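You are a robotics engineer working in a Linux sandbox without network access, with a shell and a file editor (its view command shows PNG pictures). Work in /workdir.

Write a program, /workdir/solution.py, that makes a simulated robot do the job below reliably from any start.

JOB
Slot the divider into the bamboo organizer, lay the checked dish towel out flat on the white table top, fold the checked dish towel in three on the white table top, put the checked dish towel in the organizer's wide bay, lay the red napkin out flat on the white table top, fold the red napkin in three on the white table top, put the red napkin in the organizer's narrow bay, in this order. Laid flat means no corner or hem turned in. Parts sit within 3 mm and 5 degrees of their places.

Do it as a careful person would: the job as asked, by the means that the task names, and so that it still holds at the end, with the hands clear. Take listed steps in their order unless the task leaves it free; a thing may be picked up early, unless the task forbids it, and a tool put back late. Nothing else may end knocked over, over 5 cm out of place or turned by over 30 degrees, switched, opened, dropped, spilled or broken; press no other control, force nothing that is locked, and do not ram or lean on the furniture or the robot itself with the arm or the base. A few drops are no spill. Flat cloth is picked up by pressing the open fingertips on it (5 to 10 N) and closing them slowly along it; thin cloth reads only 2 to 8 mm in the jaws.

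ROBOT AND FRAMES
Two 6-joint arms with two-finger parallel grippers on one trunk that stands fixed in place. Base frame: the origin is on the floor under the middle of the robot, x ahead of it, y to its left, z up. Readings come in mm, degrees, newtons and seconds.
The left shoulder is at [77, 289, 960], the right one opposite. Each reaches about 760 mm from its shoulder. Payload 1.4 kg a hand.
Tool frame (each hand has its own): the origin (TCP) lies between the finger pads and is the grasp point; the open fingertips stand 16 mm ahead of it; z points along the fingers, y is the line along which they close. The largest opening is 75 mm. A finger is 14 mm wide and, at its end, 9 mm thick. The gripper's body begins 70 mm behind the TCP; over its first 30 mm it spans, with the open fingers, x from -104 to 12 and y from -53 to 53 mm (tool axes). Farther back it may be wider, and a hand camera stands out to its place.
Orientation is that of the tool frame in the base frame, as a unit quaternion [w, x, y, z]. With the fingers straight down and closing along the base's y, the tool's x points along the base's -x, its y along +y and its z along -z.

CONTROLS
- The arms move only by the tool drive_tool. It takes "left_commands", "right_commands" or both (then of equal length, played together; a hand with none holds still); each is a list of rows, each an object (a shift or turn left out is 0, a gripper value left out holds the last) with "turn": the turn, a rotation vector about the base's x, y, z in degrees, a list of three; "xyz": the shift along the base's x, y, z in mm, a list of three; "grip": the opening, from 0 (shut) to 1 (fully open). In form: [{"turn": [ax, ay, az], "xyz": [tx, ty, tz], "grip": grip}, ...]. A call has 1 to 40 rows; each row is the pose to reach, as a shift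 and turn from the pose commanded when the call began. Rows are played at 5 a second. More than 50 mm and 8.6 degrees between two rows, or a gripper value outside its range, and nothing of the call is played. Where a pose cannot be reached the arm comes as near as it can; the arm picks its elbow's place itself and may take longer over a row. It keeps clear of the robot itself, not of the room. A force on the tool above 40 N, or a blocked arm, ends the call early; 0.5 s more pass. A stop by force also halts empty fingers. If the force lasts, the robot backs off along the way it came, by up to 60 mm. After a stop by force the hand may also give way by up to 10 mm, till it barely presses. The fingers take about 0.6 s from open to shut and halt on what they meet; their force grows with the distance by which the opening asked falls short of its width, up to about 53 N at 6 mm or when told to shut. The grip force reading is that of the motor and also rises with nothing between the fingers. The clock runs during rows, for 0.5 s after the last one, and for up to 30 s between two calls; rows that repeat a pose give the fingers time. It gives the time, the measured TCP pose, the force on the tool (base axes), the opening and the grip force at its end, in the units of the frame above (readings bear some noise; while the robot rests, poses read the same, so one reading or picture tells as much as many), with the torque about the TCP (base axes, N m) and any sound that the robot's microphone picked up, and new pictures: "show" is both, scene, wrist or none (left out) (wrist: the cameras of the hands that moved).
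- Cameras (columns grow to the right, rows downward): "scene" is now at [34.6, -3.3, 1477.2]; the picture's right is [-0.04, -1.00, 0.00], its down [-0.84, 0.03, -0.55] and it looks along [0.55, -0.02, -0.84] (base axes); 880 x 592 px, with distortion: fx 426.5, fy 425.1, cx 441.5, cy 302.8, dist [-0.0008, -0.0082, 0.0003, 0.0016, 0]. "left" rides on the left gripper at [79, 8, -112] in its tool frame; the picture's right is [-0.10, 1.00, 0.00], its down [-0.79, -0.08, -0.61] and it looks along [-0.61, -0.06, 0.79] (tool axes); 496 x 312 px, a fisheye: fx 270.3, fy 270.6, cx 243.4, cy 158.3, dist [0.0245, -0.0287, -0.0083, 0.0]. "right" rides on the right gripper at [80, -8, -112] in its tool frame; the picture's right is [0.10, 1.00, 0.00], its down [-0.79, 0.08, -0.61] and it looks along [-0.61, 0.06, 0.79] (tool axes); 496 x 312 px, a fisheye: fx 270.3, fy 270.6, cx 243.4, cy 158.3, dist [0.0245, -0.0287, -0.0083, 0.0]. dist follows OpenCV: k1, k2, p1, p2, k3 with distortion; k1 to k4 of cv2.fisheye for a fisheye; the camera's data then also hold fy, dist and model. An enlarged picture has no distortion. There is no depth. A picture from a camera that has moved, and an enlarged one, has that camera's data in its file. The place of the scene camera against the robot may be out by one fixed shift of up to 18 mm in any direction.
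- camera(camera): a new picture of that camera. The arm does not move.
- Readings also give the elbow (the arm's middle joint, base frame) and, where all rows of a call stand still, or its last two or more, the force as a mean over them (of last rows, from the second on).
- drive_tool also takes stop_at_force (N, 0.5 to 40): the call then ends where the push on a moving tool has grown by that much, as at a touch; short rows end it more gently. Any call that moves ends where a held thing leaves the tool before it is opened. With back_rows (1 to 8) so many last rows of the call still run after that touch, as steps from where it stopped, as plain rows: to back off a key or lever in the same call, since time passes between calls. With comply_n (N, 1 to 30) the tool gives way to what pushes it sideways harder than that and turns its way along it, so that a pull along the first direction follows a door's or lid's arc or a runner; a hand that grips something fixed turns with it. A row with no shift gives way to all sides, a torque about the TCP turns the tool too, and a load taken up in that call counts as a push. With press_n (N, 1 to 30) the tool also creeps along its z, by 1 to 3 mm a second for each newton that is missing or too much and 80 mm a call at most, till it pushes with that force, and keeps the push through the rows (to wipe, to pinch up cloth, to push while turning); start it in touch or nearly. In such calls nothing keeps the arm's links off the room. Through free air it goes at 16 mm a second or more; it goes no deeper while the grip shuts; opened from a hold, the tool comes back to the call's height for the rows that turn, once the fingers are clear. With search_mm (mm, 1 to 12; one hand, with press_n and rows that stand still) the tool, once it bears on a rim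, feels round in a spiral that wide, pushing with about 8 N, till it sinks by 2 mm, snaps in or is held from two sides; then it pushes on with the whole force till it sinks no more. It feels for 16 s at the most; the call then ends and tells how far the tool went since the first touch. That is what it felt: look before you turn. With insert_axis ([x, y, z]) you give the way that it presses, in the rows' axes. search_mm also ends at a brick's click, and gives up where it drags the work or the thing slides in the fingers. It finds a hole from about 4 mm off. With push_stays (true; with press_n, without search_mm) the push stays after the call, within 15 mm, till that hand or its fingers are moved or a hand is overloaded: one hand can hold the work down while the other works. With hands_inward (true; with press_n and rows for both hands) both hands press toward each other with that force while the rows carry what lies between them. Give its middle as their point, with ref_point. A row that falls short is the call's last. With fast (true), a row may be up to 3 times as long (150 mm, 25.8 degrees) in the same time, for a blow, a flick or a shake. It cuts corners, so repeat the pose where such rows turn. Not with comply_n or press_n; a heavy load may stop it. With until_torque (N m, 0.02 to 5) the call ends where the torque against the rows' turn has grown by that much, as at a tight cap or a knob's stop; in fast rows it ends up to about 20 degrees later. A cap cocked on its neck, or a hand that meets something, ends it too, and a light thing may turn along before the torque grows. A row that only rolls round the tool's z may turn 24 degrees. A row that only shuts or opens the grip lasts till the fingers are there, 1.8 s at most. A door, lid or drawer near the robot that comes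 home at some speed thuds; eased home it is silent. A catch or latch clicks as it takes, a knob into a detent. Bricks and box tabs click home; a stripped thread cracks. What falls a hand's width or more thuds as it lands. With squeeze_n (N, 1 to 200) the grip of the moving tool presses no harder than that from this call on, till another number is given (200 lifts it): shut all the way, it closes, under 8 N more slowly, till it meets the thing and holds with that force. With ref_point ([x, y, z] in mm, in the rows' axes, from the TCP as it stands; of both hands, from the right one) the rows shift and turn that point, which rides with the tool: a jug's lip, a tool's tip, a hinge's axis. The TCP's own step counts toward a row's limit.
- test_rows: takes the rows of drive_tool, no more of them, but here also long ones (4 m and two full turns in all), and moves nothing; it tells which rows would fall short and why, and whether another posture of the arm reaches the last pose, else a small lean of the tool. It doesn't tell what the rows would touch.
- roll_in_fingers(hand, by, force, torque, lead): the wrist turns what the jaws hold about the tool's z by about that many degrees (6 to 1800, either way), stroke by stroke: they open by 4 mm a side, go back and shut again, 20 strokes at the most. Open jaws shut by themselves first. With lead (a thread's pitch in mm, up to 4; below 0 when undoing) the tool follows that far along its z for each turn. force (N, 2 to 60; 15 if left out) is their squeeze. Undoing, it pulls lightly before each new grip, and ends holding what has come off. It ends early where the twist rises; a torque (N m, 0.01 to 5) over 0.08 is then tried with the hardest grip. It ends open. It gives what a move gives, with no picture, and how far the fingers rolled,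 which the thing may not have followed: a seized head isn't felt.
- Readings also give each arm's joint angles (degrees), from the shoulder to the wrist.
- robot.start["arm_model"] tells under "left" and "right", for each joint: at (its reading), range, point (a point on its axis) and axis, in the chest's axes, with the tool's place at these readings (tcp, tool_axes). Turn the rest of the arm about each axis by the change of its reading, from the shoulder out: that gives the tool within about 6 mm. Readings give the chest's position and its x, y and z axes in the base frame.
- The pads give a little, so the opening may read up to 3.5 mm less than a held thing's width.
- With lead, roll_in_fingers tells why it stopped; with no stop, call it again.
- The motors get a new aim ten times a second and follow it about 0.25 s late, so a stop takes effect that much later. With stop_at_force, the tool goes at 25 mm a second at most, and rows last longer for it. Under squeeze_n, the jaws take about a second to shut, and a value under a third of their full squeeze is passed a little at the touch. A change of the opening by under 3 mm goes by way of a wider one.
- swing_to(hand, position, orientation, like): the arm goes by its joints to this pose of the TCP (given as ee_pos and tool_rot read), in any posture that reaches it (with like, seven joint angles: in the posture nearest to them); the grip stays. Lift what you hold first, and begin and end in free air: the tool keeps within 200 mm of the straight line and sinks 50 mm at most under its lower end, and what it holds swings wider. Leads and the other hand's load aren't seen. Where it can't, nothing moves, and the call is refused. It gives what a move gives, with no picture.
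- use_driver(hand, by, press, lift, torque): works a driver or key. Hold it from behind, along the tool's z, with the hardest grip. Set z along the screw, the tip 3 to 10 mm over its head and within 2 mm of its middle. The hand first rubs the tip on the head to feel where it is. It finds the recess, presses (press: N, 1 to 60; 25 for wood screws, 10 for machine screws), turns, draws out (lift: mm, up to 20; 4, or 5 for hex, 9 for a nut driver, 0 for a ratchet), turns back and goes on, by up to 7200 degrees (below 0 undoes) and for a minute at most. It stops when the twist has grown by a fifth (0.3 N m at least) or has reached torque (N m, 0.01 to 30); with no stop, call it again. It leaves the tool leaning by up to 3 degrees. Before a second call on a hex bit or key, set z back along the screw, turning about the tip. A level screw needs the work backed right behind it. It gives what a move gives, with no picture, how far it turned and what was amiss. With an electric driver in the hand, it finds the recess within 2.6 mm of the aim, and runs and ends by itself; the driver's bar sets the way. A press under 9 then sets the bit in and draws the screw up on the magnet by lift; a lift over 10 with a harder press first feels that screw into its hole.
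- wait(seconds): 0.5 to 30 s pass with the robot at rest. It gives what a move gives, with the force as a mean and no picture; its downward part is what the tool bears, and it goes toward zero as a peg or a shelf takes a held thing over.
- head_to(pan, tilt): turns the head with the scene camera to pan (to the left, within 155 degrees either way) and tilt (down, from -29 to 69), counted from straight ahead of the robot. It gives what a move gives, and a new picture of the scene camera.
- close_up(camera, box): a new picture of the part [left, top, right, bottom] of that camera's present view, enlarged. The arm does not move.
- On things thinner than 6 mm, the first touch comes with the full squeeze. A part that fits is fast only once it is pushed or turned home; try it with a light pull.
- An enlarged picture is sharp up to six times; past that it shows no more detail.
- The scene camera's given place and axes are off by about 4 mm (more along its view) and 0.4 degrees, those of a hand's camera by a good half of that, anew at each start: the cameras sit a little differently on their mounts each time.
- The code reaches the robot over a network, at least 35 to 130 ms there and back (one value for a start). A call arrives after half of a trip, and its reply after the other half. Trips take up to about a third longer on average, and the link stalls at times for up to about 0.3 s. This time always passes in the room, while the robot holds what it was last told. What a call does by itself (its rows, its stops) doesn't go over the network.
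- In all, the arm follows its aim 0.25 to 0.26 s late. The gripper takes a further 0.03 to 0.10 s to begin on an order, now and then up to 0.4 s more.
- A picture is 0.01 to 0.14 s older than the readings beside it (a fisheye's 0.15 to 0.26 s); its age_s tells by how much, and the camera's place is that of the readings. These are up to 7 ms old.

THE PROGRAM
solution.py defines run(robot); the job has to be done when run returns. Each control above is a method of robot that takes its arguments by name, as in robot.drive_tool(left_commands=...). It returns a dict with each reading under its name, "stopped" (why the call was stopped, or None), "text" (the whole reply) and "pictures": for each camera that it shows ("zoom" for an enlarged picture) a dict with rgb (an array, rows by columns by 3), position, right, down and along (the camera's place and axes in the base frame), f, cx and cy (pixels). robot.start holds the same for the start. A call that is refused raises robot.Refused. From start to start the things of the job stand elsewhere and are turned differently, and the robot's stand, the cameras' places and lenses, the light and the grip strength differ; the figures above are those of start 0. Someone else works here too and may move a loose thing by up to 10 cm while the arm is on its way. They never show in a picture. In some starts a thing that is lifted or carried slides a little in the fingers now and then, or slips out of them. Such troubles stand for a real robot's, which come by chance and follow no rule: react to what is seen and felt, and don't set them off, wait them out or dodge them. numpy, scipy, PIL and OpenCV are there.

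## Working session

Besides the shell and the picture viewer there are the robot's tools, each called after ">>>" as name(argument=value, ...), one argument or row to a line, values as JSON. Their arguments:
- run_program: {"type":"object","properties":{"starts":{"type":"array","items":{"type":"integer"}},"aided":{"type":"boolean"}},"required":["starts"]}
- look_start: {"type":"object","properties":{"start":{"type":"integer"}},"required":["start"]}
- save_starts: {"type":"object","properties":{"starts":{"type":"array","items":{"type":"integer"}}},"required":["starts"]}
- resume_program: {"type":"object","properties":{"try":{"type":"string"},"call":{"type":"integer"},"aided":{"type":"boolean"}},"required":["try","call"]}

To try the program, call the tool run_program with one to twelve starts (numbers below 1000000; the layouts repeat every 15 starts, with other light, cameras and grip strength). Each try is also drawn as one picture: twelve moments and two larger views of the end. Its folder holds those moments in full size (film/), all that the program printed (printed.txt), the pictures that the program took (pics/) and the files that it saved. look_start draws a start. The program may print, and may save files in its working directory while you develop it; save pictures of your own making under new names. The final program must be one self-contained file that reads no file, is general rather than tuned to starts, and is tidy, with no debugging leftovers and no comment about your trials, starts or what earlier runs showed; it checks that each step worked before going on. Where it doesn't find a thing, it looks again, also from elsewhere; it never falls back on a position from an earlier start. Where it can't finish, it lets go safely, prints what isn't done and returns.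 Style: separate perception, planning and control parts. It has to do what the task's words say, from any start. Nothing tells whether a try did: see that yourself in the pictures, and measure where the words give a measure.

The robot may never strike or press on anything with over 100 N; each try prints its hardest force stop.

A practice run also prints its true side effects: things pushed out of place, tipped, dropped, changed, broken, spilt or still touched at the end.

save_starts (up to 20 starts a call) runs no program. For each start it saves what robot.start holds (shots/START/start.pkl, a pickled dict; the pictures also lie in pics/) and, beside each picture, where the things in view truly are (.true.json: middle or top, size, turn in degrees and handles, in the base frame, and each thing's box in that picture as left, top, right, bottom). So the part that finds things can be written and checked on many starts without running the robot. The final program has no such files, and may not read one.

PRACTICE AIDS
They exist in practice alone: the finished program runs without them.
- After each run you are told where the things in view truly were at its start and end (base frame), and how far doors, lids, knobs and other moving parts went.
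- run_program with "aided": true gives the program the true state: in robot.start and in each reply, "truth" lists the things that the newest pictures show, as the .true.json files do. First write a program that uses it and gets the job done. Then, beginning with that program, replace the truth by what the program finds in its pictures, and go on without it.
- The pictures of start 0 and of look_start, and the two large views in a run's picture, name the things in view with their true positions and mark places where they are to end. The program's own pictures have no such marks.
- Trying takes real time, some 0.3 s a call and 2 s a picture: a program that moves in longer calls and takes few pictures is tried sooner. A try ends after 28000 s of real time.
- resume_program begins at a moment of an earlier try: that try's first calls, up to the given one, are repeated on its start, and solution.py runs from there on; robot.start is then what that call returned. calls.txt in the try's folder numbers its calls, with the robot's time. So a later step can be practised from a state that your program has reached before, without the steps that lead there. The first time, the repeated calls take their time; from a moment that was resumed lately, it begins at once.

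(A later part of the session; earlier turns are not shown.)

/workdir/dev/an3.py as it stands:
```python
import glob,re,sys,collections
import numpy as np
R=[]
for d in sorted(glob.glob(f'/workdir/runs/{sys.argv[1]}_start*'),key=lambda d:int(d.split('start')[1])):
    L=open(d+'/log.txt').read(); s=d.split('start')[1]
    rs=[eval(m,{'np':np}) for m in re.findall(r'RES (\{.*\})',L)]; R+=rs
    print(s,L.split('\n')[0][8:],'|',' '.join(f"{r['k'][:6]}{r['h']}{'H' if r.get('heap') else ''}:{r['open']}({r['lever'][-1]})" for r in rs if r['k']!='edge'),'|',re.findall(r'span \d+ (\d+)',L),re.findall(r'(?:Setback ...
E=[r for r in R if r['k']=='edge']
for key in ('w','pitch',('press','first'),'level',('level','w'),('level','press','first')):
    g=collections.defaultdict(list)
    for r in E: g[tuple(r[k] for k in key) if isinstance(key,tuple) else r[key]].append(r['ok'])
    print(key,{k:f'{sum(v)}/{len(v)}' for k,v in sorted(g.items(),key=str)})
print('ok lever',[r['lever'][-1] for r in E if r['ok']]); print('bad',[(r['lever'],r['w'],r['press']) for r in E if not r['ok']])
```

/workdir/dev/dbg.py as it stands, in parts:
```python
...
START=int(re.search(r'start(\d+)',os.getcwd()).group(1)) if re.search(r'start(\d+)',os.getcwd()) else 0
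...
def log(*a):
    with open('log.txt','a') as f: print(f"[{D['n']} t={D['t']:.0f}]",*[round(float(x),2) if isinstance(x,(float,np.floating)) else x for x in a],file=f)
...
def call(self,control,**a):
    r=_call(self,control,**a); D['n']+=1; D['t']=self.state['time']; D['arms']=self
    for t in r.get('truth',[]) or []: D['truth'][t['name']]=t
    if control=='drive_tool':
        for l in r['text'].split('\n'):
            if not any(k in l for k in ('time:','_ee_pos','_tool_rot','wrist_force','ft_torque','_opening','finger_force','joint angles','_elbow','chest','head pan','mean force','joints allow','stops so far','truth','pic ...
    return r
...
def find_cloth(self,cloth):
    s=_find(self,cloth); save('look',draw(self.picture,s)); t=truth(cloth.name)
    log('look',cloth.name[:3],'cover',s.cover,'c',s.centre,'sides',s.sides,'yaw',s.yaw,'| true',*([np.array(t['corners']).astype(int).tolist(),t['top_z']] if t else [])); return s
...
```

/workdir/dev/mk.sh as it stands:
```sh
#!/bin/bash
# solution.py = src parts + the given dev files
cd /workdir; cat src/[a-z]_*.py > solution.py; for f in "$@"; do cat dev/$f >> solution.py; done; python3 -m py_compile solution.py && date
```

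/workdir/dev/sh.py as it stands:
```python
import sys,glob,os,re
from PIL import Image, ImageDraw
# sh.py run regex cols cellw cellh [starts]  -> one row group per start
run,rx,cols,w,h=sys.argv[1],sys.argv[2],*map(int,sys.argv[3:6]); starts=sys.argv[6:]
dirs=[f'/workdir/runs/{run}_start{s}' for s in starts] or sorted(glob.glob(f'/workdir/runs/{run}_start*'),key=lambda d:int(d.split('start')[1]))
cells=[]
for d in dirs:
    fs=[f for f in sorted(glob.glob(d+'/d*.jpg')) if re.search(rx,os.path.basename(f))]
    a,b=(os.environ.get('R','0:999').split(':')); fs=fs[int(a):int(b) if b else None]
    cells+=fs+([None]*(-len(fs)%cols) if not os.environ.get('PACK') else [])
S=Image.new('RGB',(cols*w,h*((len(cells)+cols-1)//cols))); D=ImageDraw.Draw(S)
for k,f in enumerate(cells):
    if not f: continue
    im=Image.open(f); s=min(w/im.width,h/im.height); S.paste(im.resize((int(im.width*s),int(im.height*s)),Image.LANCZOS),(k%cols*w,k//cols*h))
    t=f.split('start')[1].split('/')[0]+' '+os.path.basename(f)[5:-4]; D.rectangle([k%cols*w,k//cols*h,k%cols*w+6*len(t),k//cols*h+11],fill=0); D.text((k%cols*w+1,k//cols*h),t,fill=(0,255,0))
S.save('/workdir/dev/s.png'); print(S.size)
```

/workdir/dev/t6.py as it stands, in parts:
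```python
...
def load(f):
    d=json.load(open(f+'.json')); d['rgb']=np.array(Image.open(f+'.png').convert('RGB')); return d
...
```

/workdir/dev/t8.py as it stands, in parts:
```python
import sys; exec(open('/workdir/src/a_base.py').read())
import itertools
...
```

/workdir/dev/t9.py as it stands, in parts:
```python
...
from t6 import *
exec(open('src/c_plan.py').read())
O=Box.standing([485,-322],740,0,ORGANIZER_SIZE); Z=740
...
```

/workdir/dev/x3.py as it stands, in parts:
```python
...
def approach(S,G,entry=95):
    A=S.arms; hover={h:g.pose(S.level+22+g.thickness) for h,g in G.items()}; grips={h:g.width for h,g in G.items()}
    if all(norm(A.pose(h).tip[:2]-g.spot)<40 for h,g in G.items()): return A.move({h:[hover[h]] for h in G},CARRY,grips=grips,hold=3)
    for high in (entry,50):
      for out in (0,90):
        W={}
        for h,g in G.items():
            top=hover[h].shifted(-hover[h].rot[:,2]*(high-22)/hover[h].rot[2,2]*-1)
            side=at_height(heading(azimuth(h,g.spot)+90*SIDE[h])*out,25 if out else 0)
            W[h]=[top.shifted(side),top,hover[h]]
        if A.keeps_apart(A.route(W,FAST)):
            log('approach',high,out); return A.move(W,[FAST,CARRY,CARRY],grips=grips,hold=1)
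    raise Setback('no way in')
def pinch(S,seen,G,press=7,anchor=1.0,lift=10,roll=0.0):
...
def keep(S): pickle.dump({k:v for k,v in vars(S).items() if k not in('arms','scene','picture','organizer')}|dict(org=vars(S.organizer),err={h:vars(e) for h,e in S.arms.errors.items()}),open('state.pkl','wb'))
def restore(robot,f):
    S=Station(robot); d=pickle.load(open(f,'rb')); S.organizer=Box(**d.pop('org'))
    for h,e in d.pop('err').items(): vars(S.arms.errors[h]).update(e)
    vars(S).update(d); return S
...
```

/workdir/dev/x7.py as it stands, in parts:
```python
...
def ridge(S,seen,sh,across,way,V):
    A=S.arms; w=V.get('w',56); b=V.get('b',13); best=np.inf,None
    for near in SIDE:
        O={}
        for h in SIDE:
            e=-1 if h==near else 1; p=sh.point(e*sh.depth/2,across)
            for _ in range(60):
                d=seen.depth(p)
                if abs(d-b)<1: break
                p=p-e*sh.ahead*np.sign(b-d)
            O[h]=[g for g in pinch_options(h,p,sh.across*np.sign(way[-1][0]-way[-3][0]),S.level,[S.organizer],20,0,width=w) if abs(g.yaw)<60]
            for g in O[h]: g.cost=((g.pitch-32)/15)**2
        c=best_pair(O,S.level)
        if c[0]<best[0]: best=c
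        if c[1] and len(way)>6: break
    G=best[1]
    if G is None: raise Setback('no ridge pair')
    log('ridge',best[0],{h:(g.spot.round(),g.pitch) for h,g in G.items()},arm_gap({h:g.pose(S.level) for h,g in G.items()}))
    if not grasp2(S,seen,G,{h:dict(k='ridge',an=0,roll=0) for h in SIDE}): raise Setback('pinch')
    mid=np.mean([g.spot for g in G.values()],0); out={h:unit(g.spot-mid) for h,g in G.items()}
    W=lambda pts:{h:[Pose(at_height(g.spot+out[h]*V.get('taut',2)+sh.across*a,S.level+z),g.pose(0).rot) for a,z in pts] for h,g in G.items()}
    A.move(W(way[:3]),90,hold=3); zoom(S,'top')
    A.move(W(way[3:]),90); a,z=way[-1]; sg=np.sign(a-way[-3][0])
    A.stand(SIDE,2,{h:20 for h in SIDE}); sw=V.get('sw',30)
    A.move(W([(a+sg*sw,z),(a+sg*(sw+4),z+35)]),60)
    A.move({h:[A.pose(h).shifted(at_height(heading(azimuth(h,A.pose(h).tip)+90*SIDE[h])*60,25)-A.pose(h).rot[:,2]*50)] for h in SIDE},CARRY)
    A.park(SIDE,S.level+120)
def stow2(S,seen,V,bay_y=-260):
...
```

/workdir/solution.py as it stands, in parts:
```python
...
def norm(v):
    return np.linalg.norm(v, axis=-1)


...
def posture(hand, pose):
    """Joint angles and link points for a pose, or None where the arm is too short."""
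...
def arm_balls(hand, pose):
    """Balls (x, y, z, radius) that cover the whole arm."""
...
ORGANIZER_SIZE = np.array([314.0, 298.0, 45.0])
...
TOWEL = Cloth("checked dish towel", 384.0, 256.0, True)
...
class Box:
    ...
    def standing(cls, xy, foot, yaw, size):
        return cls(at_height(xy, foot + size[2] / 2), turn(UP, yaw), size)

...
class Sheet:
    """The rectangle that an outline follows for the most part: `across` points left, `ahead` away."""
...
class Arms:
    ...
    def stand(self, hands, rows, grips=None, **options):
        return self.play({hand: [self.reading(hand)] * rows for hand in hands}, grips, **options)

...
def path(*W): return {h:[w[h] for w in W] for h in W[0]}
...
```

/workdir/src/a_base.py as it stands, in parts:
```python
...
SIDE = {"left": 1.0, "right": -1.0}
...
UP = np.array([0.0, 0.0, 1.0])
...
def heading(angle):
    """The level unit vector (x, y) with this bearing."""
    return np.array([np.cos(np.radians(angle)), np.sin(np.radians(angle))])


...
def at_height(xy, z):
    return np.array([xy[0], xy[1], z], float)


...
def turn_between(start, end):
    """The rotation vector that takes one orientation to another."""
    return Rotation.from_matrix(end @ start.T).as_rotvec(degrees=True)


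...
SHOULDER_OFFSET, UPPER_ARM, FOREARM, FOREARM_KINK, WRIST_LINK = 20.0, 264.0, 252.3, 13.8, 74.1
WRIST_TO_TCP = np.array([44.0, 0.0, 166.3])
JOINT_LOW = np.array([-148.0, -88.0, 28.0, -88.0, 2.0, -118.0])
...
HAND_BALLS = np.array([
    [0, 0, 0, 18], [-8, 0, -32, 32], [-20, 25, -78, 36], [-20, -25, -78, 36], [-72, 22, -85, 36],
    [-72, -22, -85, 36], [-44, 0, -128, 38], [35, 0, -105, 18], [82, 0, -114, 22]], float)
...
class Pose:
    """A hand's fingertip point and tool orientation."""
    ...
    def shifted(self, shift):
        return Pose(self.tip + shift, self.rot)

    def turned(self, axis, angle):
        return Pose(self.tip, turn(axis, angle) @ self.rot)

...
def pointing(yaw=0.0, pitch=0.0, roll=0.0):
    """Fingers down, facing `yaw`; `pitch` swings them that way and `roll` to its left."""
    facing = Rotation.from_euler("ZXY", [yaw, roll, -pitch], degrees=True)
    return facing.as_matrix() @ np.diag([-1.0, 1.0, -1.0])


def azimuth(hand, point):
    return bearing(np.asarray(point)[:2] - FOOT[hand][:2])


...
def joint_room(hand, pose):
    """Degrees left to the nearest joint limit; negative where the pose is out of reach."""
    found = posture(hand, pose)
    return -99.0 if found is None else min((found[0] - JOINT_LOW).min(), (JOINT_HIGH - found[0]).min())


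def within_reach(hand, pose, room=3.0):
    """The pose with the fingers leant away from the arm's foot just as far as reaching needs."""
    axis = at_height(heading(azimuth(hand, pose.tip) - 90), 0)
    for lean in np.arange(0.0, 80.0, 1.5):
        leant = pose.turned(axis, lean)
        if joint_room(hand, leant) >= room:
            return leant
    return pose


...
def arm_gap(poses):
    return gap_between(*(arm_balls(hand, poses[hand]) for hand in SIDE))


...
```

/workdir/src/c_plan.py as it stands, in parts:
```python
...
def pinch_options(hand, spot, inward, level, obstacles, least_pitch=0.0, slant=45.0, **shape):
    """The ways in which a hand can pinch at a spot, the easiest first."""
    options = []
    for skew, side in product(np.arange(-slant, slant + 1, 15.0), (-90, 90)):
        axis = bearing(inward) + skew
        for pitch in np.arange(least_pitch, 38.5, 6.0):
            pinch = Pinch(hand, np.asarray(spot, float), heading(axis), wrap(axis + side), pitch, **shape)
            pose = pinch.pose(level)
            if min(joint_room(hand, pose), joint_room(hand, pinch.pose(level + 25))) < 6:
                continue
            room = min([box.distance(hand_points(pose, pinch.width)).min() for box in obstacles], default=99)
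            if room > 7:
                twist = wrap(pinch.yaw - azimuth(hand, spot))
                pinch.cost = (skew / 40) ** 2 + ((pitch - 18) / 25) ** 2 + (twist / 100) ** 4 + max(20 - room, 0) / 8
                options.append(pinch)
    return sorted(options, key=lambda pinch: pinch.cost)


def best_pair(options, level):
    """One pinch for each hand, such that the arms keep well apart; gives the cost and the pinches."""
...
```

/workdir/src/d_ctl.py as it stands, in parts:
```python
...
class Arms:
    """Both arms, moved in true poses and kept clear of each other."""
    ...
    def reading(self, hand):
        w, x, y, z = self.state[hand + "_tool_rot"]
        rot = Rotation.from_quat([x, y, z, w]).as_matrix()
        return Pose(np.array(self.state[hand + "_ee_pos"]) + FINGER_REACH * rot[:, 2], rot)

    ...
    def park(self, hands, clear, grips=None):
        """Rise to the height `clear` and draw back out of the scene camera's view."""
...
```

```bash
cd /workdir; python3 dev/an3.py 019 | head -12 | cut -c1-330; for s in 0 1 2 5; do grep -B3 -A0 Traceback runs/019_start$s/log.txt | cut -c1-200; grep -E "^  File.*line" runs/019_start$s/log.txt | tail -3 | awk '{printf "%s ", $NF}'; echo; done; python3 dev/sh.py 019 'hang|look' 10 194 150 3 4 6 7 8 9 10 11 >/dev/null;  PACK=1 R=1:9 python3 dev/sh.py 019 'look' 6 320 235 3 4 6 7 8 9 10 11 0
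```

```text
0 pleat3 0 pleat Z {} | pleat3l:2.3(22) pleat3r:5.1(14) | ['231'] ['a hand did not arrive']
1 edge 0 pleat2 L {} |  | ['314'] ['a hand did not arrive']
2 pleat 0 pleat3 Z {} | pleatl:2.3(-14) pleatr:3.2(23) | [] ['a hand did not arrive']
3 cross 0 pleat L {'far': 1, 'tin': 18, 'tw': 75, 'ta': 0, 'tr': 0, 'tp': 12, 'sw': 15} | crossl:2.1(-25) crossr:1.8(20) pleatl:2.9(-25) pleatr:1.7(-26) | ['357', '326'] ['a hand did not arrive']
4 pleat3 1 pleat2 Z {'far': 1, 'tin': 18, 'tw': 75, 'ta': 0, 'tr': 0, 'tp': 12, 'sw': 15} | pleat3l:1.9(-2) pleat3r:1.6(17) pleat2l:2.9(-13) pleat2r:2.8(-14) | ['304', '286'] ['a hand did not arrive']
5 edge 1 pleat3 L {'far': 1, 'tin': 18, 'tw': 75, 'ta': 0, 'tr': 0, 'tp': 12, 'sw': 15} |  | ['307'] ['stopped in row 3 (left hand): the force on the tool passed i']
6 pleat 1 pleat L {'tp': 14, 'tpi': 30, 'w': 64} | pleatl:2.8(-15) pleatr:2.4(12) pleatl:1.8(25) pleatr:2.5(-19) | ['280', '290'] ['a hand did not arrive']
7 cross 1 pleat2 Z {'tp': 14, 'tpi': 30, 'w': 64} | crossl:1.8(30) crossr:2.0(18) pleat2l:2.8(-11) pleat2r:2.4(-19) | ['348', '293'] ['a hand did not arrive']
8 pleat3 0 pleat3 L {'tp': 14, 'tpi': 30, 'w': 64} | pleat3l:2.5(32) pleat3r:2.0(25) pleat3l:2.1(-23) pleat3r:2.7(-11) | ['303', '298'] ['a hand did not arrive']
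9 edge 0 pleat Z {'tin': 20, 'tw': 60, 'ta': 0.5, 'tr': -3, 'taut': 6} | pleatl:4.0(-31) pleatr:2.7(-18) | ['318', '281'] ['a hand did not arrive']
10 pleat 0 pleat2 L {'tin': 20, 'tw': 60, 'ta': 0.5, 'tr': -3, 'taut': 6} | pleatl:2.5(-25) pleatr:2.9(10) pleat2l:2.7(-15) pleat2r:2.8(9) | ['290', '290'] ['a hand did not arrive']
11 cross 0 pleat3 Z {'tin': 20, 'tw': 60, 'ta': 0.5, 'tr': -3, 'taut': 6} | crossl:1.8(19) crossr:1.6(20) pleat3l:0.0(-28) pleat3r:3.8(-24) pleat3l:1.5(-26) | ['361', '318'] ['a hand did not arrive']
pinch2 approach move 
unpinch shift move 
[51 t=72] RES {'a': 33, 'b': 12, 'skew': 0, 'w': 50, 'an': 1, 'roll': -1, 'k': 'pleat', 'h': 'l', 'pitch': 30, 'press': 7, 'first': None, 'level': 0, 'ok': 1, 'open': 2.3, 'o0': 2.5, 'F': 16.5, 'lever
[52 t=75] approach 95 0
[59 t=86] RES {'a': 33, 'b': 12, 'skew': 0, 'w': 50, 'an': 1, 'roll': -1, 'k': 'pleat', 'h': 'r', 'pitch': 30, 'press': 7, 'first': None, 'level': 0, 'ok': 1, 'open': 3.2, 'o0': 3.2, 'F': 13.7, 'lever
[61 t=92] Traceback (most recent call last):
run lay3 move 
lay3 unpinch touch_down 
(1920, 705)
```

View /workdir/dev/s.png

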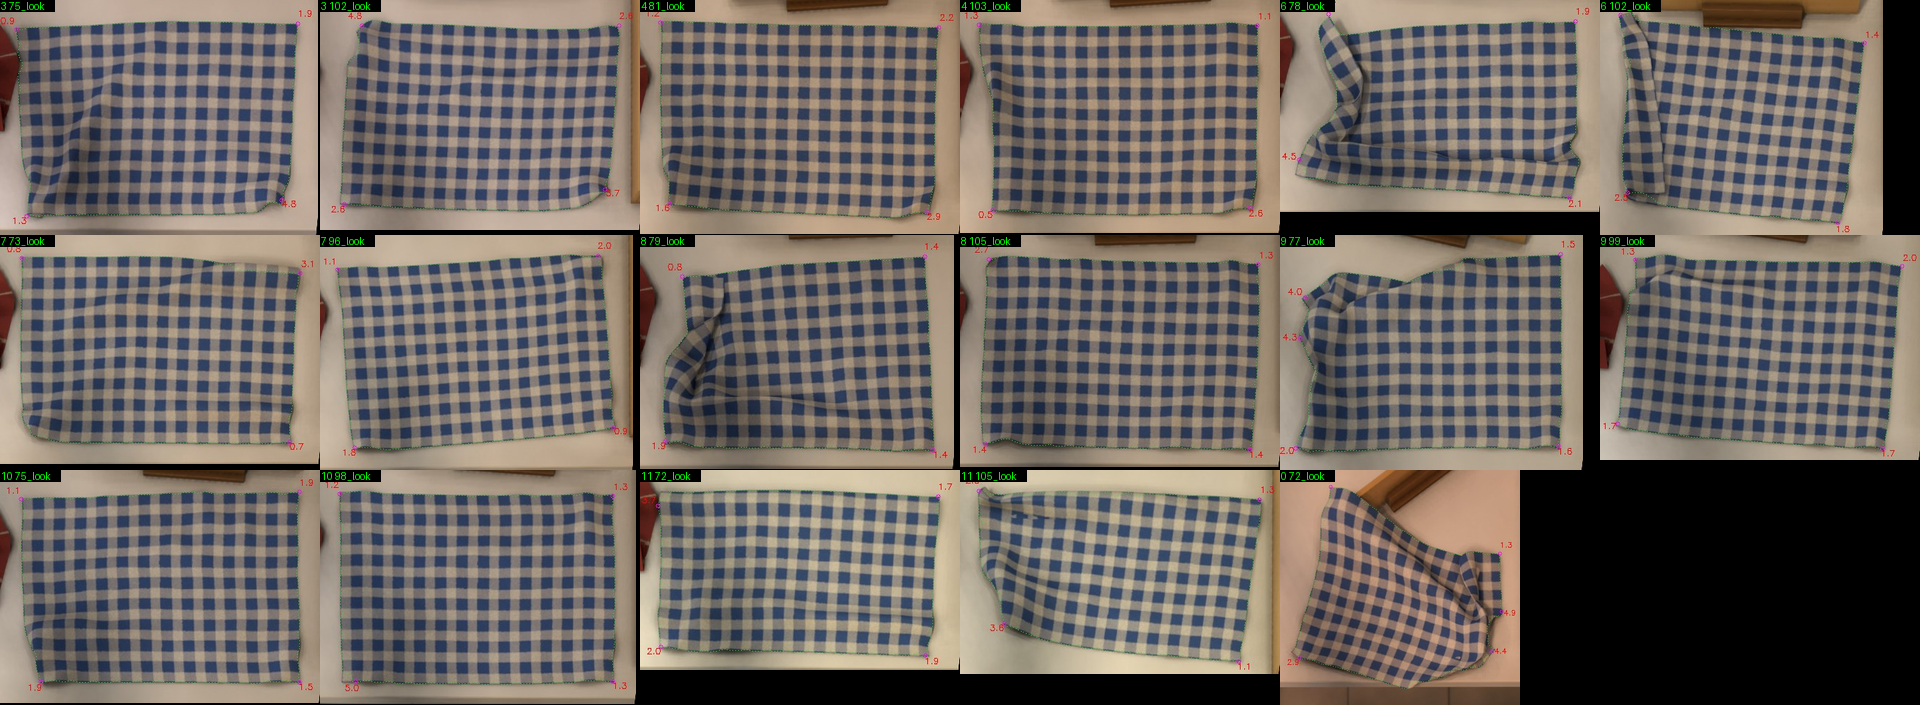

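```bash
cd /workdir && for s in 4 10 2 1 5 0; do echo == $s; grep -B4 Traceback runs/019_start$s/log.txt | grep -v RES| cut -c1-220; tail -2 runs/019_start$s/calls.txt | cut -c1-330; done; ls runs/019_start4; grep -c . runs/019_start4/printed.txt
```

```text
== 4
103 164.7 s close_up
104 169.1 s drive_tool
== 10
98 166.7 s close_up
99 171.0 s drive_tool
== 2
[44 t=60] approach 95 0
[52 t=75] approach 95 0
[61 t=92] Traceback (most recent call last):
60 89.4 s drive_tool
61 91.6 s drive_tool
== 1
71 108.1 s drive_tool
72 108.9 s drive_tool
== 5
71 111.2 s drive_tool
72 112.3 s drive_tool
== 0
72 117.3 s close_up
73 121.8 s drive_tool
calls.txt
d001_43_look.jpg
d002_70_hang.jpg
d003_81_look.jpg
d004_95_hang.jpg
d005_103_look.jpg
film
film.png
log.txt
pics
printed.txt
solution.py
state.pkl
1
```

```bash
cd /workdir && for s in 4 10 2 1 5 0; do echo == $s; grep -v RES runs/019_start$s/log.txt | grep -E '^\[' | tail -6 | cut -c1-200; done
```

```text
== 4
[103 t=164] sheet [439.8  56.9] 0.93 260.74 368.85
[103 t=164] ridge 0.0 {'left': (array([558., 124.]), np.float64(32.0)), 'right': (array([321., 120.]), np.float64(32.0))} 51.43
[103 t=164] approach 95 0
[104 t=169]    ! right hand out of reach, approached as far as the arm can: row 16 (row 16: the arm would meet the robot's body; short by 14.0 mm and 0.0 degrees)
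[104 t=169] seen=S.find_cloth(TOWEL)
[104 t=169] end real 260.23
== 10
[98 t=166] sheet [437.7  50.2] -0.08 262.5 380.66
[98 t=166] ridge 0.0 {'left': (array([550., 118.]), np.float64(32.0)), 'right': (array([314., 118.]), np.float64(32.0))} 51.23
[98 t=166] approach 95 0
[99 t=171]    ! right hand out of reach, approached as far as the arm can: row 16 (row 16: the arm would meet the robot's body; short by 17.0 mm and 0.0 degrees)
[99 t=171] t',sh.centre-S.off,sh.yaw,sh.depth,sh.span)
[99 t=171] end real 246.68
== 2
[44 t=60] look che cover 0.29 c [481.9  37.4] sides [247.3 170.2] yaw -78.68 | true [[371, 108, 741], [403, -46, 741], [545, -16, 748], [517, 165, 743]] 799.0
[44 t=60] take seq pleat {'left': (56, 0, np.float64(30.0)), 'right': (-12, 0, np.float64(30.0))}
[44 t=60] approach 95 0
[52 t=75] approach 95 0
[61 t=92] Traceback (most recent call last):
[61 t=92] end real 145.33
== 1
[43 t=58] approach 95 0
[51 t=72] approach 95 0
[66 t=96]    span 326 314 pull 10.7
[72 t=109]    ! right hand out of reach, approached as far as the arm can: row 1 (row 1: the arm would meet the robot's body; short by 4.0 mm and 0.0 degrees)
[72 t=109] ^^^^^^^^^^^^^^^^^^^^^^^^^^^^^^^^
[72 t=109] end real 196.29
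== 5
[51 t=72] approach 95 0
[65 t=94]    span 318 307 pull 9.2
[70 t=110]    ! right hand out of reach, approached as far as the arm can: row 21 (row 21: the arm would meet the robot's body; short by 6.0 mm and 0.0 degrees)
[72 t=112]    ! stopped in row 3 (left hand): the force on the tool passed its limit at 41 N (the readings are from after the stop); the commanded pose is now the measured one
[72 t=112] ue,pre); seen=S.find_cloth(TOWEL); keep(S)
[72 t=112] end real 197.73
== 0
[65 t=107]    ! right hand out of reach, approached as far as the arm can: row 19 (row 19: the arm would meet the robot's body; short by 9.0 mm and 0.0 degrees)
[72 t=117] look che cover 0.72 c [419.3  60.4] sides [330.1 284.1] yaw 73.89 | true [[308, -74, 742], [490, -106, 741], [564, 155, 787], [329, 228, 751]] 806.0
[72 t=117] take pleat 0.02 {'left': (-10, 0, np.float64(30.0)), 'right': (1, 0, np.float64(30.0))}
[72 t=117] approach 95 0
[73 t=122]  for h,c in C.items()},k2),k2,False); seen=S.find_cloth(TOWEL); keep(S)
[73 t=122] end real 212.93
```

```bash
cd /workdir && sed -i '/^@guarded/,$!b' dev/x7.py && cat > dev/x8.py <<'EOF'
@guarded
def run(robot):
    A=Arms(robot); A.park(SIDE,0); rng=np.random.default_rng(START); out=[]
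    for n in range(260):
        h=['left','right'][n%2]; o=A.reading(h)
        while True:
            p=Pose(np.array([rng.uniform(270,370),-SIDE[h]*rng.uniform(-220,240),740+rng.choice([5,30,90,180,280])]),pointing(rng.uniform(-60,60)-SIDE[h]*20,rng.uniform(10,50),rng.uniform(-10,10)))
            if joint_room(h,p)>4: break
        mid=Pose(np.array([420,p.tip[1]*0.5+SIDE[h]*100,900.]),p.rot)
        rows=[{"xyz":(q.tcp-o.tcp).tolist(),"turn":turn_between(o.rot,q.rot).tolist()} for q in (p,)]
        try: r=robot.test_rows(**{h+'_commands':rows})['text']
        except robot.Refused as e: r='REF '+str(e)
        out.append((h,p.tip,p.rot,r))
    pickle.dump(out,open('probe.pkl','wb'))
EOF
dev/mk.sh dbg.py x8.py
```

```text
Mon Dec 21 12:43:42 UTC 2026
```

>>> run_program(
  starts=[0,1],
  aided=true,
)

```text
start 0: the program ran to its end; ended at 37 s after 261 calls; force stops 0; side effects: none; picture: runs/020_start0/film.png
truly, at the start (base frame, mm): bamboo divider middle [633.0, 25.0, 772.0], turned -69.0 degrees; checked dish towel middle [470.0, 50.0, 759.0]; white table top top [635.0, -22.0, 740.0], turned 90.0 degrees; organizer's wide bay top [485.0, -260.0, 744.0], turned 0.0 degrees; red napkin middle [466.0, 354.0, 762.0]; organizer's narrow bay top [485.0, -406.0, 744.0], turned 0.0 degrees; bamboo organizer middle [485.0, -322.0, 762.0], turned 0.0 degrees; slotted rest middle [633.0, 25.0, 751.0], turned -69.0 degrees
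truly, at the end (base frame, mm): bamboo divider middle [633.0, 25.0, 772.0], turned -69.0 degrees; checked dish towel middle [470.0, 50.0, 759.0]; white table top top [635.0, -22.0, 740.0], turned 90.0 degrees; organizer's wide bay top [485.0, -260.0, 744.0], turned 0.0 degrees; red napkin middle [466.0, 354.0, 762.0]; organizer's narrow bay top [485.0, -406.0, 744.0], turned 0.0 degrees; bamboo organizer middle [485.0, -322.0, 762.0], turned 0.0 degrees

start 1: the program ran to its end; ended at 18 s after 261 calls; force stops 0; side effects: none; picture: runs/020_start1/film.png
truly, at the start (base frame, mm): bamboo divider middle [677.0, 41.0, 772.0], turned -92.0 degrees; checked dish towel middle [470.0, 49.0, 759.0]; white table top top [635.0, -22.0, 740.0], turned 90.0 degrees; organizer's wide bay top [485.0, -261.0, 744.0], turned 0.0 degrees; red napkin middle [466.0, 353.0, 762.0]; organizer's narrow bay top [485.0, -407.0, 744.0], turned 0.0 degrees; bamboo organizer middle [485.0, -322.0, 762.0], turned 0.0 degrees
truly, at the end (base frame, mm): bamboo divider middle [677.0, 41.0, 772.0], turned -92.0 degrees; checked dish towel middle [470.0, 49.0, 759.0]; white table top top [635.0, -22.0, 740.0], turned 90.0 degrees; organizer's wide bay top [485.0, -261.0, 744.0], turned 0.0 degrees; red napkin middle [466.0, 353.0, 762.0]; organizer's narrow bay top [485.0, -407.0, 744.0], turned 0.0 degrees; bamboo organizer middle [485.0, -322.0, 762.0], turned 0.0 degrees
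```

```bash
cd /workdir && python3 - <<'EOF'
import pickle,re,collections
R=pickle.load(open('runs/020_start0/probe.pkl','rb'))+pickle.load(open('runs/020_start1/probe.pkl','rb'))
c=collections.Counter(re.sub(r'-?\d+\.?\d*','#',r[3])[:330] for r in R)
for k,v in c.most_common(8): print(v,repr(k))
EOF
```

```text
442 'every row is in reach'
33 "left hand would fall short: row # (row #: the arm would meet the robot's body; short by # mm and # degrees; no clear posture reaches the last pose from here; it does with the tool turned by [#, #, #] degrees about the base axes)"
25 "right hand would fall short: row # (row #: the arm would meet the robot's body; short by # mm and # degrees; no clear posture reaches the last pose from here; it does with the tool turned by [#, #, #] degrees about the base axes)"
10 "right hand would fall short: row # (row #: the arm would meet the robot's body; short by # mm and # degrees; another posture of the arm reaches the last pose)"
7 "left hand would fall short: row # (row #: the arm would meet the robot's body; short by # mm and # degrees; another posture of the arm reaches the last pose)"
2 "right hand would fall short: row # (row #: the arm would meet the robot's body; short by # mm and # degrees; no clear posture reaches the last pose from here)"
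1 "left hand would fall short: row # (row #: the arm would meet the robot's body; short by # mm and # degrees; no clear posture reaches the last pose from here)"
```

```bash
cd /workdir && cat > dev/t11.py <<'EOF'
import sys; sys.path.insert(0,'/workdir'); import os; os.chdir('/tmp')
from solution import *
R=pickle.load(open('/workdir/runs/020_start0/probe.pkl','rb'))+pickle.load(open('/workdir/runs/020_start1/probe.pkl','rb'))
X=[];Y=[]
for h,t,r,txt in R:
    p=Pose(t,r); f=posture(h,p); sh,el,cr,kn,wr,fr=f[1]; bad='short' in txt
    X.append(arm_balls(h,p)); Y.append(bad)
X=np.array(X);Y=np.array(Y); print(X.shape,Y.mean())
def gap(v):
    c=np.array([v[0]-200,0,v[2]-500]); hs=np.array([200,v[1],500]); d=np.abs(X[...,:3]-c)-(hs-v[3]); return (norm(np.maximum(d,0))+np.minimum(d.max(-1),0)-v[3]-X[...,3])
def loss(v): return np.logaddexp(0,np.where(Y,1,-1)*gap(v).min(1)/4).sum()
best=min((optimize.minimize(loss,s,method='Nelder-Mead') for s in ([100,100,1100,20],[80,150,900,50],[120,60,1300,50],[60,200,1000,10])),key=lambda r:r.fun)
print(best.x,best.fun); g=gap(best.x); print('bad gaps',np.sort(g.min(1)[Y])[-25:]); print('ok gaps',np.sort(g.min(1)[~Y])[:25]); print(np.bincount(g.argmin(1)[Y]))
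for i in np.argsort(-g.min(1)*Y)[:6]: print(R[i][0],R[i][1],X[i,g[i].argmin()],R[i][3][70:150])
EOF
python3 dev/t11.py
```

```text
(520, 24, 4) 0.15
[ 170.8  341.5  843.2 -218.9] 40.925827791368135
bad gaps [-9.  -8.6 -8.4 -8.  -6.9 -6.8 -6.8 -5.8 -4.8 -4.6 -4.6 -4.6 -4.5 -3.4 -1.9 -1.3 -1.2  0.2  2.3  5.   5.2  7.3  7.5 14.2 27. ]
ok gaps [-6.4 -5.2 -4.4 -4.3 -3.  -1.8 -1.  -0.4  0.1  0.4  0.7  1.6  3.   3.2  3.3  3.4  3.6  3.9  4.6  4.6  6.4  6.9  8.2  8.7  9.3]
[ 0  0  0  0  0  0  0  0  0  0  0  0  0  0  0  0  0  0  0  0  0  0  0 78]
right [ 271.8 -174.1  830. ] [ 145.4 -235.4  892.3   22. ] t's body; short by 102.0 mm and 20.0 degrees; another posture of the arm reaches
left [299.8  96.5 770. ] [207.1 216.8 793.3  22. ] 's body; short by 82.0 mm and 18.0 degrees; another posture of the arm reaches t
left [ 334.2 -148.7  745. ] [200.4 -78.7 773.4  22. ] 's body; short by 155.0 mm and 17.0 degrees; another posture of the arm reaches 
left [303.6  -3.2 770. ] [200.2 105.7 802.6  22. ] 's body; short by 94.0 mm and 18.0 degrees; another posture of the arm reaches t
left [317.1 -96.4 770. ] [198.   -3.4 798.2  22. ] 's body; short by 117.0 mm and 16.0 degrees; another posture of the arm reaches 
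right [349.2 -45.6 770. ] [197.9 -61.3 792.1  22. ] t's body; short by 94.0 mm and 12.0 degrees; another posture of the arm reaches 
```

```bash
cd /workdir && cat >> dev/t11.py <<'EOF'
im=np.full((520,1500,3),255,np.uint8)
for x,y,r in zip(X,Y,R):
    c=x[23]; col=(200,200,200) if not y else ((0,0,255) if 'no clear' in r[3] else (255,0,0)); rad=2 if not y else 4
    cv2.circle(im,(int((c[0]-80)*2),int(500-(c[2]-740)*1.3)),rad,col if y else (0,160,0),-1)
    if c[2]<860: cv2.circle(im,(int(1100+c[1]),int(500-(c[0]-80)*1.8)),rad,col if y else (0,160,0),-1)
for v in (100,150,200,250): cv2.putText(im,str(v),((v-80)*2,515),0,0.4,(0,0,0)); cv2.putText(im,str(v),(720,int(500-(v-80)*1.8)),0,0.4,(0,0,0))
for v in (800,900,1000): cv2.putText(im,str(v),(0,int(500-(v-740)*1.3)),0,0.4,(0,0,0))
for v in (-200,0,200): cv2.putText(im,str(v),(1100+v,515),0,0.4,(0,0,0))
cv2.imwrite('/workdir/dev/s.png',im)
EOF
python3 dev/t11.py >/dev/null
```

```text
(no output)
```

View /workdir/dev/s.png

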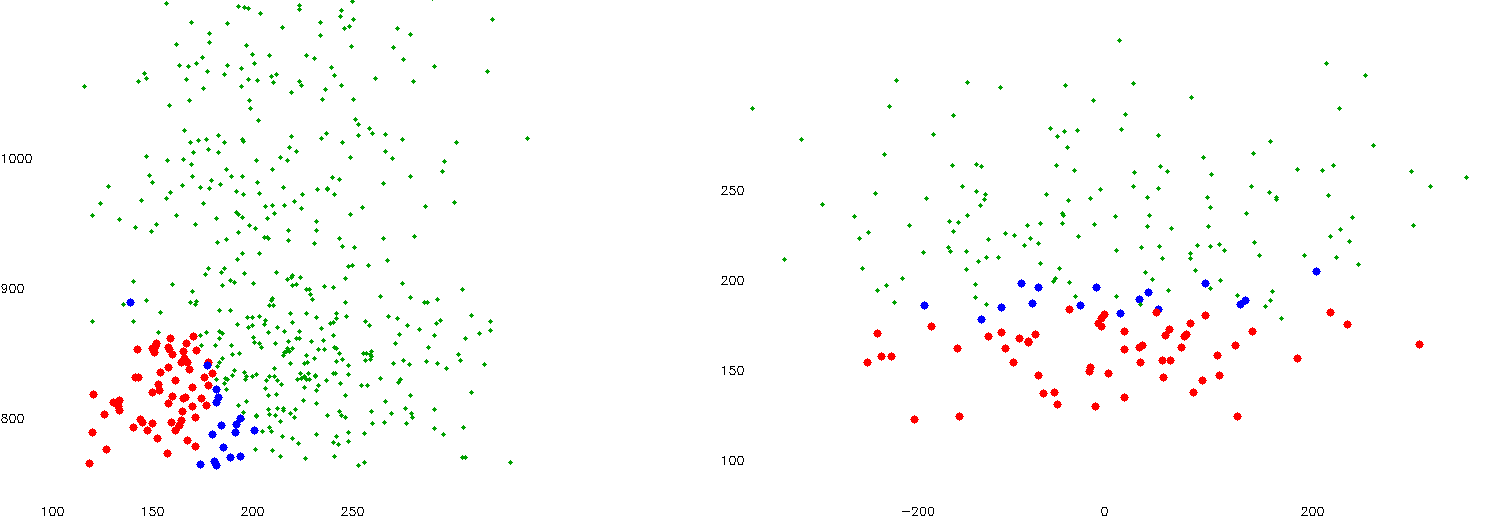

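```bash
cd /workdir && python3 - <<'EOF'
s=open('src/a_base.py').read()
s=s.replace('''def within_reach(hand, pose, room=3.0):
    """The pose with the fingers leant away from the arm's foot just as far as reaching needs."""
    axis = at_height(heading(azimuth(hand, pose.tip) - 90), 0)
''','''def stand_room(pose):
    """How far the hand's camera keeps from the crossbar of the robot's stand."""
    x, _, z = pose.tcp + pose.rot @ HAND_BALLS[-1, :3]
    return max(x - STAND_FRONT, z - STAND_TOP) - HAND_BALLS[-1, 3]


def within_reach(hand, pose, room=3.0):
    """The pose with the fingers leant just as far as the stand and the arm's length need."""
    for _ in range(30):
        if stand_room(pose) > 3:
            break
        pose = pose.turned([0, 1, 0], 1.0)
    axis = at_height(heading(azimuth(hand, pose.tip) - 90), 0)
''').replace('''WRIST_TO_TCP =''','''STAND_FRONT, STAND_TOP = 162.0, 850.0
WRIST_TO_TCP =''')
open('src/a_base.py','w').write(s)
s=open('src/c_plan.py').read()
s=s.replace("joint_room(hand, pinch.pose(level + 25))) < 6:","joint_room(hand, pinch.pose(level + 25)), stand_room(pose)) < 6:")
open('src/c_plan.py','w').write(s)
s=open('dev/x3.py').read()
s=s.replace("top=hover[h].shifted(-hover[h].rot[:,2]*(high-22)/hover[h].rot[2,2]*-1)","top=hover[h].shifted(-hover[h].rot[:,2]*(high-22)/hover[h].rot[2,2]*-1)\n            if stand_room(top)<8: top=hover[h].shifted(UP*(high-22))")
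open('dev/x3.py','w').write(s)
s=open('dev/x7.py').read()
s=s[:s.index('@guarded')]
s=s.replace("S.level,[S.organizer],20,0,width=w) if abs(g.yaw)<60]","S.level,[S.organizer],2,30,width=w) if abs(g.yaw)<60]").replace("g.cost=((g.pitch-32)/15)**2","g.cost=((g.pitch-28)/25)**2+((g.yaw-sh.yaw)/25)**2").replace("(g.spot.round(),g.pitch)","(g.spot.round(),round(g.yaw),g.pitch)")
open('dev/x7.py','w').write(s)
EOF
cat >> dev/dbg.py <<'EOF'
def variant():
    import fcntl
    with open('/workdir/dev/queue.txt','r+') as f:
        fcntl.flock(f,fcntl.LOCK_EX); L=f.read().strip().split('\n'); f.seek(0); f.truncate(); f.write('\n'.join(L[1:]))
    log(L[0]); return eval('dict('+L[0]+')')
EOF
cat > dev/x9.py <<'EOF'
@guarded
def run(robot):
    V=variant(); S=restore(robot,f"/workdir/runs/{V['st']}/state.pkl"); A=S.arms; A.call('wait',seconds=0.5); keep(S)
    seen=S.find_cloth(TOWEL); sh=Sheet(seen.line); log('sheet',sh.centre-S.off,sh.yaw,sh.depth,sh.span)
    if V.get('Z'):
        ridge(S,seen,sh,64,[(10,15),(30,25),(10,75),(-50,100),(-100,95),(-150,60),(-180,25),(-190,16)],V); seen=S.find_cloth(TOWEL)
    else:
        ridge(S,seen,sh,64,[(-10,40),(-50,95),(-100,118),(-85,95),(-10,30),(10,12)],V); seen=S.find_cloth(TOWEL); sh=Sheet(seen.line); log('sheet',sh.centre-S.off,sh.yaw,sh.depth,sh.span)
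        ridge(S,seen,sh,-sh.span/2+122,[(15,40),(55,90),(100,110),(88,90),(25,35),(5,15)],V); seen=S.find_cloth(TOWEL)
    stow2(S,seen,V)
EOF
dev/mk.sh dbg.py x3.py x6.py x7.py x9.py; cat > dev/t10.py <<'EOF'
import sys; sys.path.insert(0,'/workdir'); import os; os.chdir('/tmp')
from solution import *
org=Box.standing([485,-322],740,0,ORGANIZER_SIZE)
for y in (124,60,-4,-60):
  for near in SIDE:
    O={}
    for h in SIDE:
        O[h]=[g for g in pinch_options(h,[318 if h==near else 553,y],[0,1],740,[org],2,30,width=56) if abs(g.yaw)<60]
        for g in O[h]: g.cost=((g.pitch-28)/25)**2+((g.yaw)/25)**2
    c,G=best_pair(O,740); print(y,near,round(c,2),G and ({h:(round(g.yaw),int(g.pitch)) for h,g in G.items()},round(arm_gap({h:g.pose(740) for h,g in G.items()}))))
EOF
python3 dev/t10.py; printf "st='019_start10',Z=1\nst='019_start10'\n" > dev/queue.txt
```

```text
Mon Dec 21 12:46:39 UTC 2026
124 left inf None
124 right 0.73 ({'left': (0, 20), 'right': (15, 26)}, 36)
60 left 1.15 ({'left': (-15, 26), 'right': (15, 32)}, 35)
60 right 0.73 ({'left': (0, 20), 'right': (15, 26)}, 36)
-4 left 0.73 ({'left': (-15, 26), 'right': (15, 26)}, 46)
-4 right 0.73 ({'left': (-15, 26), 'right': (15, 26)}, 46)
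-60 left 0.73 ({'left': (-15, 26), 'right': (0, 20)}, 36)
-60 right 1.15 ({'left': (-15, 32), 'right': (15, 26)}, 35)
```

>>> resume_program(
  try="019_start10",
  call=96,
  aided=true,
)

```text
start 10: the program ran to its end; ended at 193 s after 14 calls; force stops 0; side effects: check towel is still touched; picture: runs/021_start10/film.png
truly, at the start (base frame, mm): bamboo divider middle [620.0, 13.0, 772.0], turned -94.0 degrees; checked dish towel middle [470.0, 49.0, 759.0]; white table top top [635.0, -22.0, 740.0], turned 90.0 degrees; organizer's wide bay top [485.0, -261.0, 744.0], turned 0.0 degrees; red napkin middle [466.0, 353.0, 762.0]; organizer's narrow bay top [485.0, -407.0, 744.0], turned 0.0 degrees; bamboo organizer middle [485.0, -322.0, 762.0], turned 0.0 degrees; slotted rest middle [620.0, 13.0, 751.0], turned -94.0 degrees
truly, at the end (base frame, mm): bamboo divider middle [620.0, 13.0, 772.0], turned -94.0 degrees; checked dish towel middle [437.0, 101.0, 762.0]; white table top top [635.0, -22.0, 740.0], turned 90.0 degrees; organizer's wide bay top [485.0, -261.0, 744.0], turned 0.0 degrees; red napkin middle [466.0, 354.0, 762.0]; organizer's narrow bay top [485.0, -407.0, 744.0], turned 0.0 degrees; slotted rest middle [620.0, 13.0, 751.0], turned -94.0 degrees
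EXC
```

>>> resume_program(
  try="019_start10",
  call=96,
  aided=true,
)

```text
start 10: the program ran to its end; ended at 184 s after 11 calls; force stops 0; side effects: check towel is still touched; picture: runs/022_start10/film.png
truly, at the start (base frame, mm): bamboo divider middle [620.0, 13.0, 772.0], turned -94.0 degrees; checked dish towel middle [470.0, 49.0, 759.0]; white table top top [635.0, -22.0, 740.0], turned 90.0 degrees; organizer's wide bay top [485.0, -261.0, 744.0], turned 0.0 degrees; red napkin middle [466.0, 353.0, 762.0]; organizer's narrow bay top [485.0, -407.0, 744.0], turned 0.0 degrees; bamboo organizer middle [485.0, -322.0, 762.0], turned 0.0 degrees; slotted rest middle [620.0, 13.0, 751.0], turned -94.0 degrees
truly, at the end (base frame, mm): bamboo divider middle [620.0, 13.0, 772.0], turned -94.0 degrees; checked dish towel middle [441.0, 86.0, 742.0]; white table top top [635.0, -22.0, 740.0], turned 90.0 degrees; organizer's wide bay top [485.0, -261.0, 744.0], turned 0.0 degrees; red napkin middle [466.0, 354.0, 762.0]; organizer's narrow bay top [485.0, -407.0, 744.0], turned 0.0 degrees; slotted rest middle [620.0, 13.0, 751.0], turned -94.0 degrees
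EXC
```

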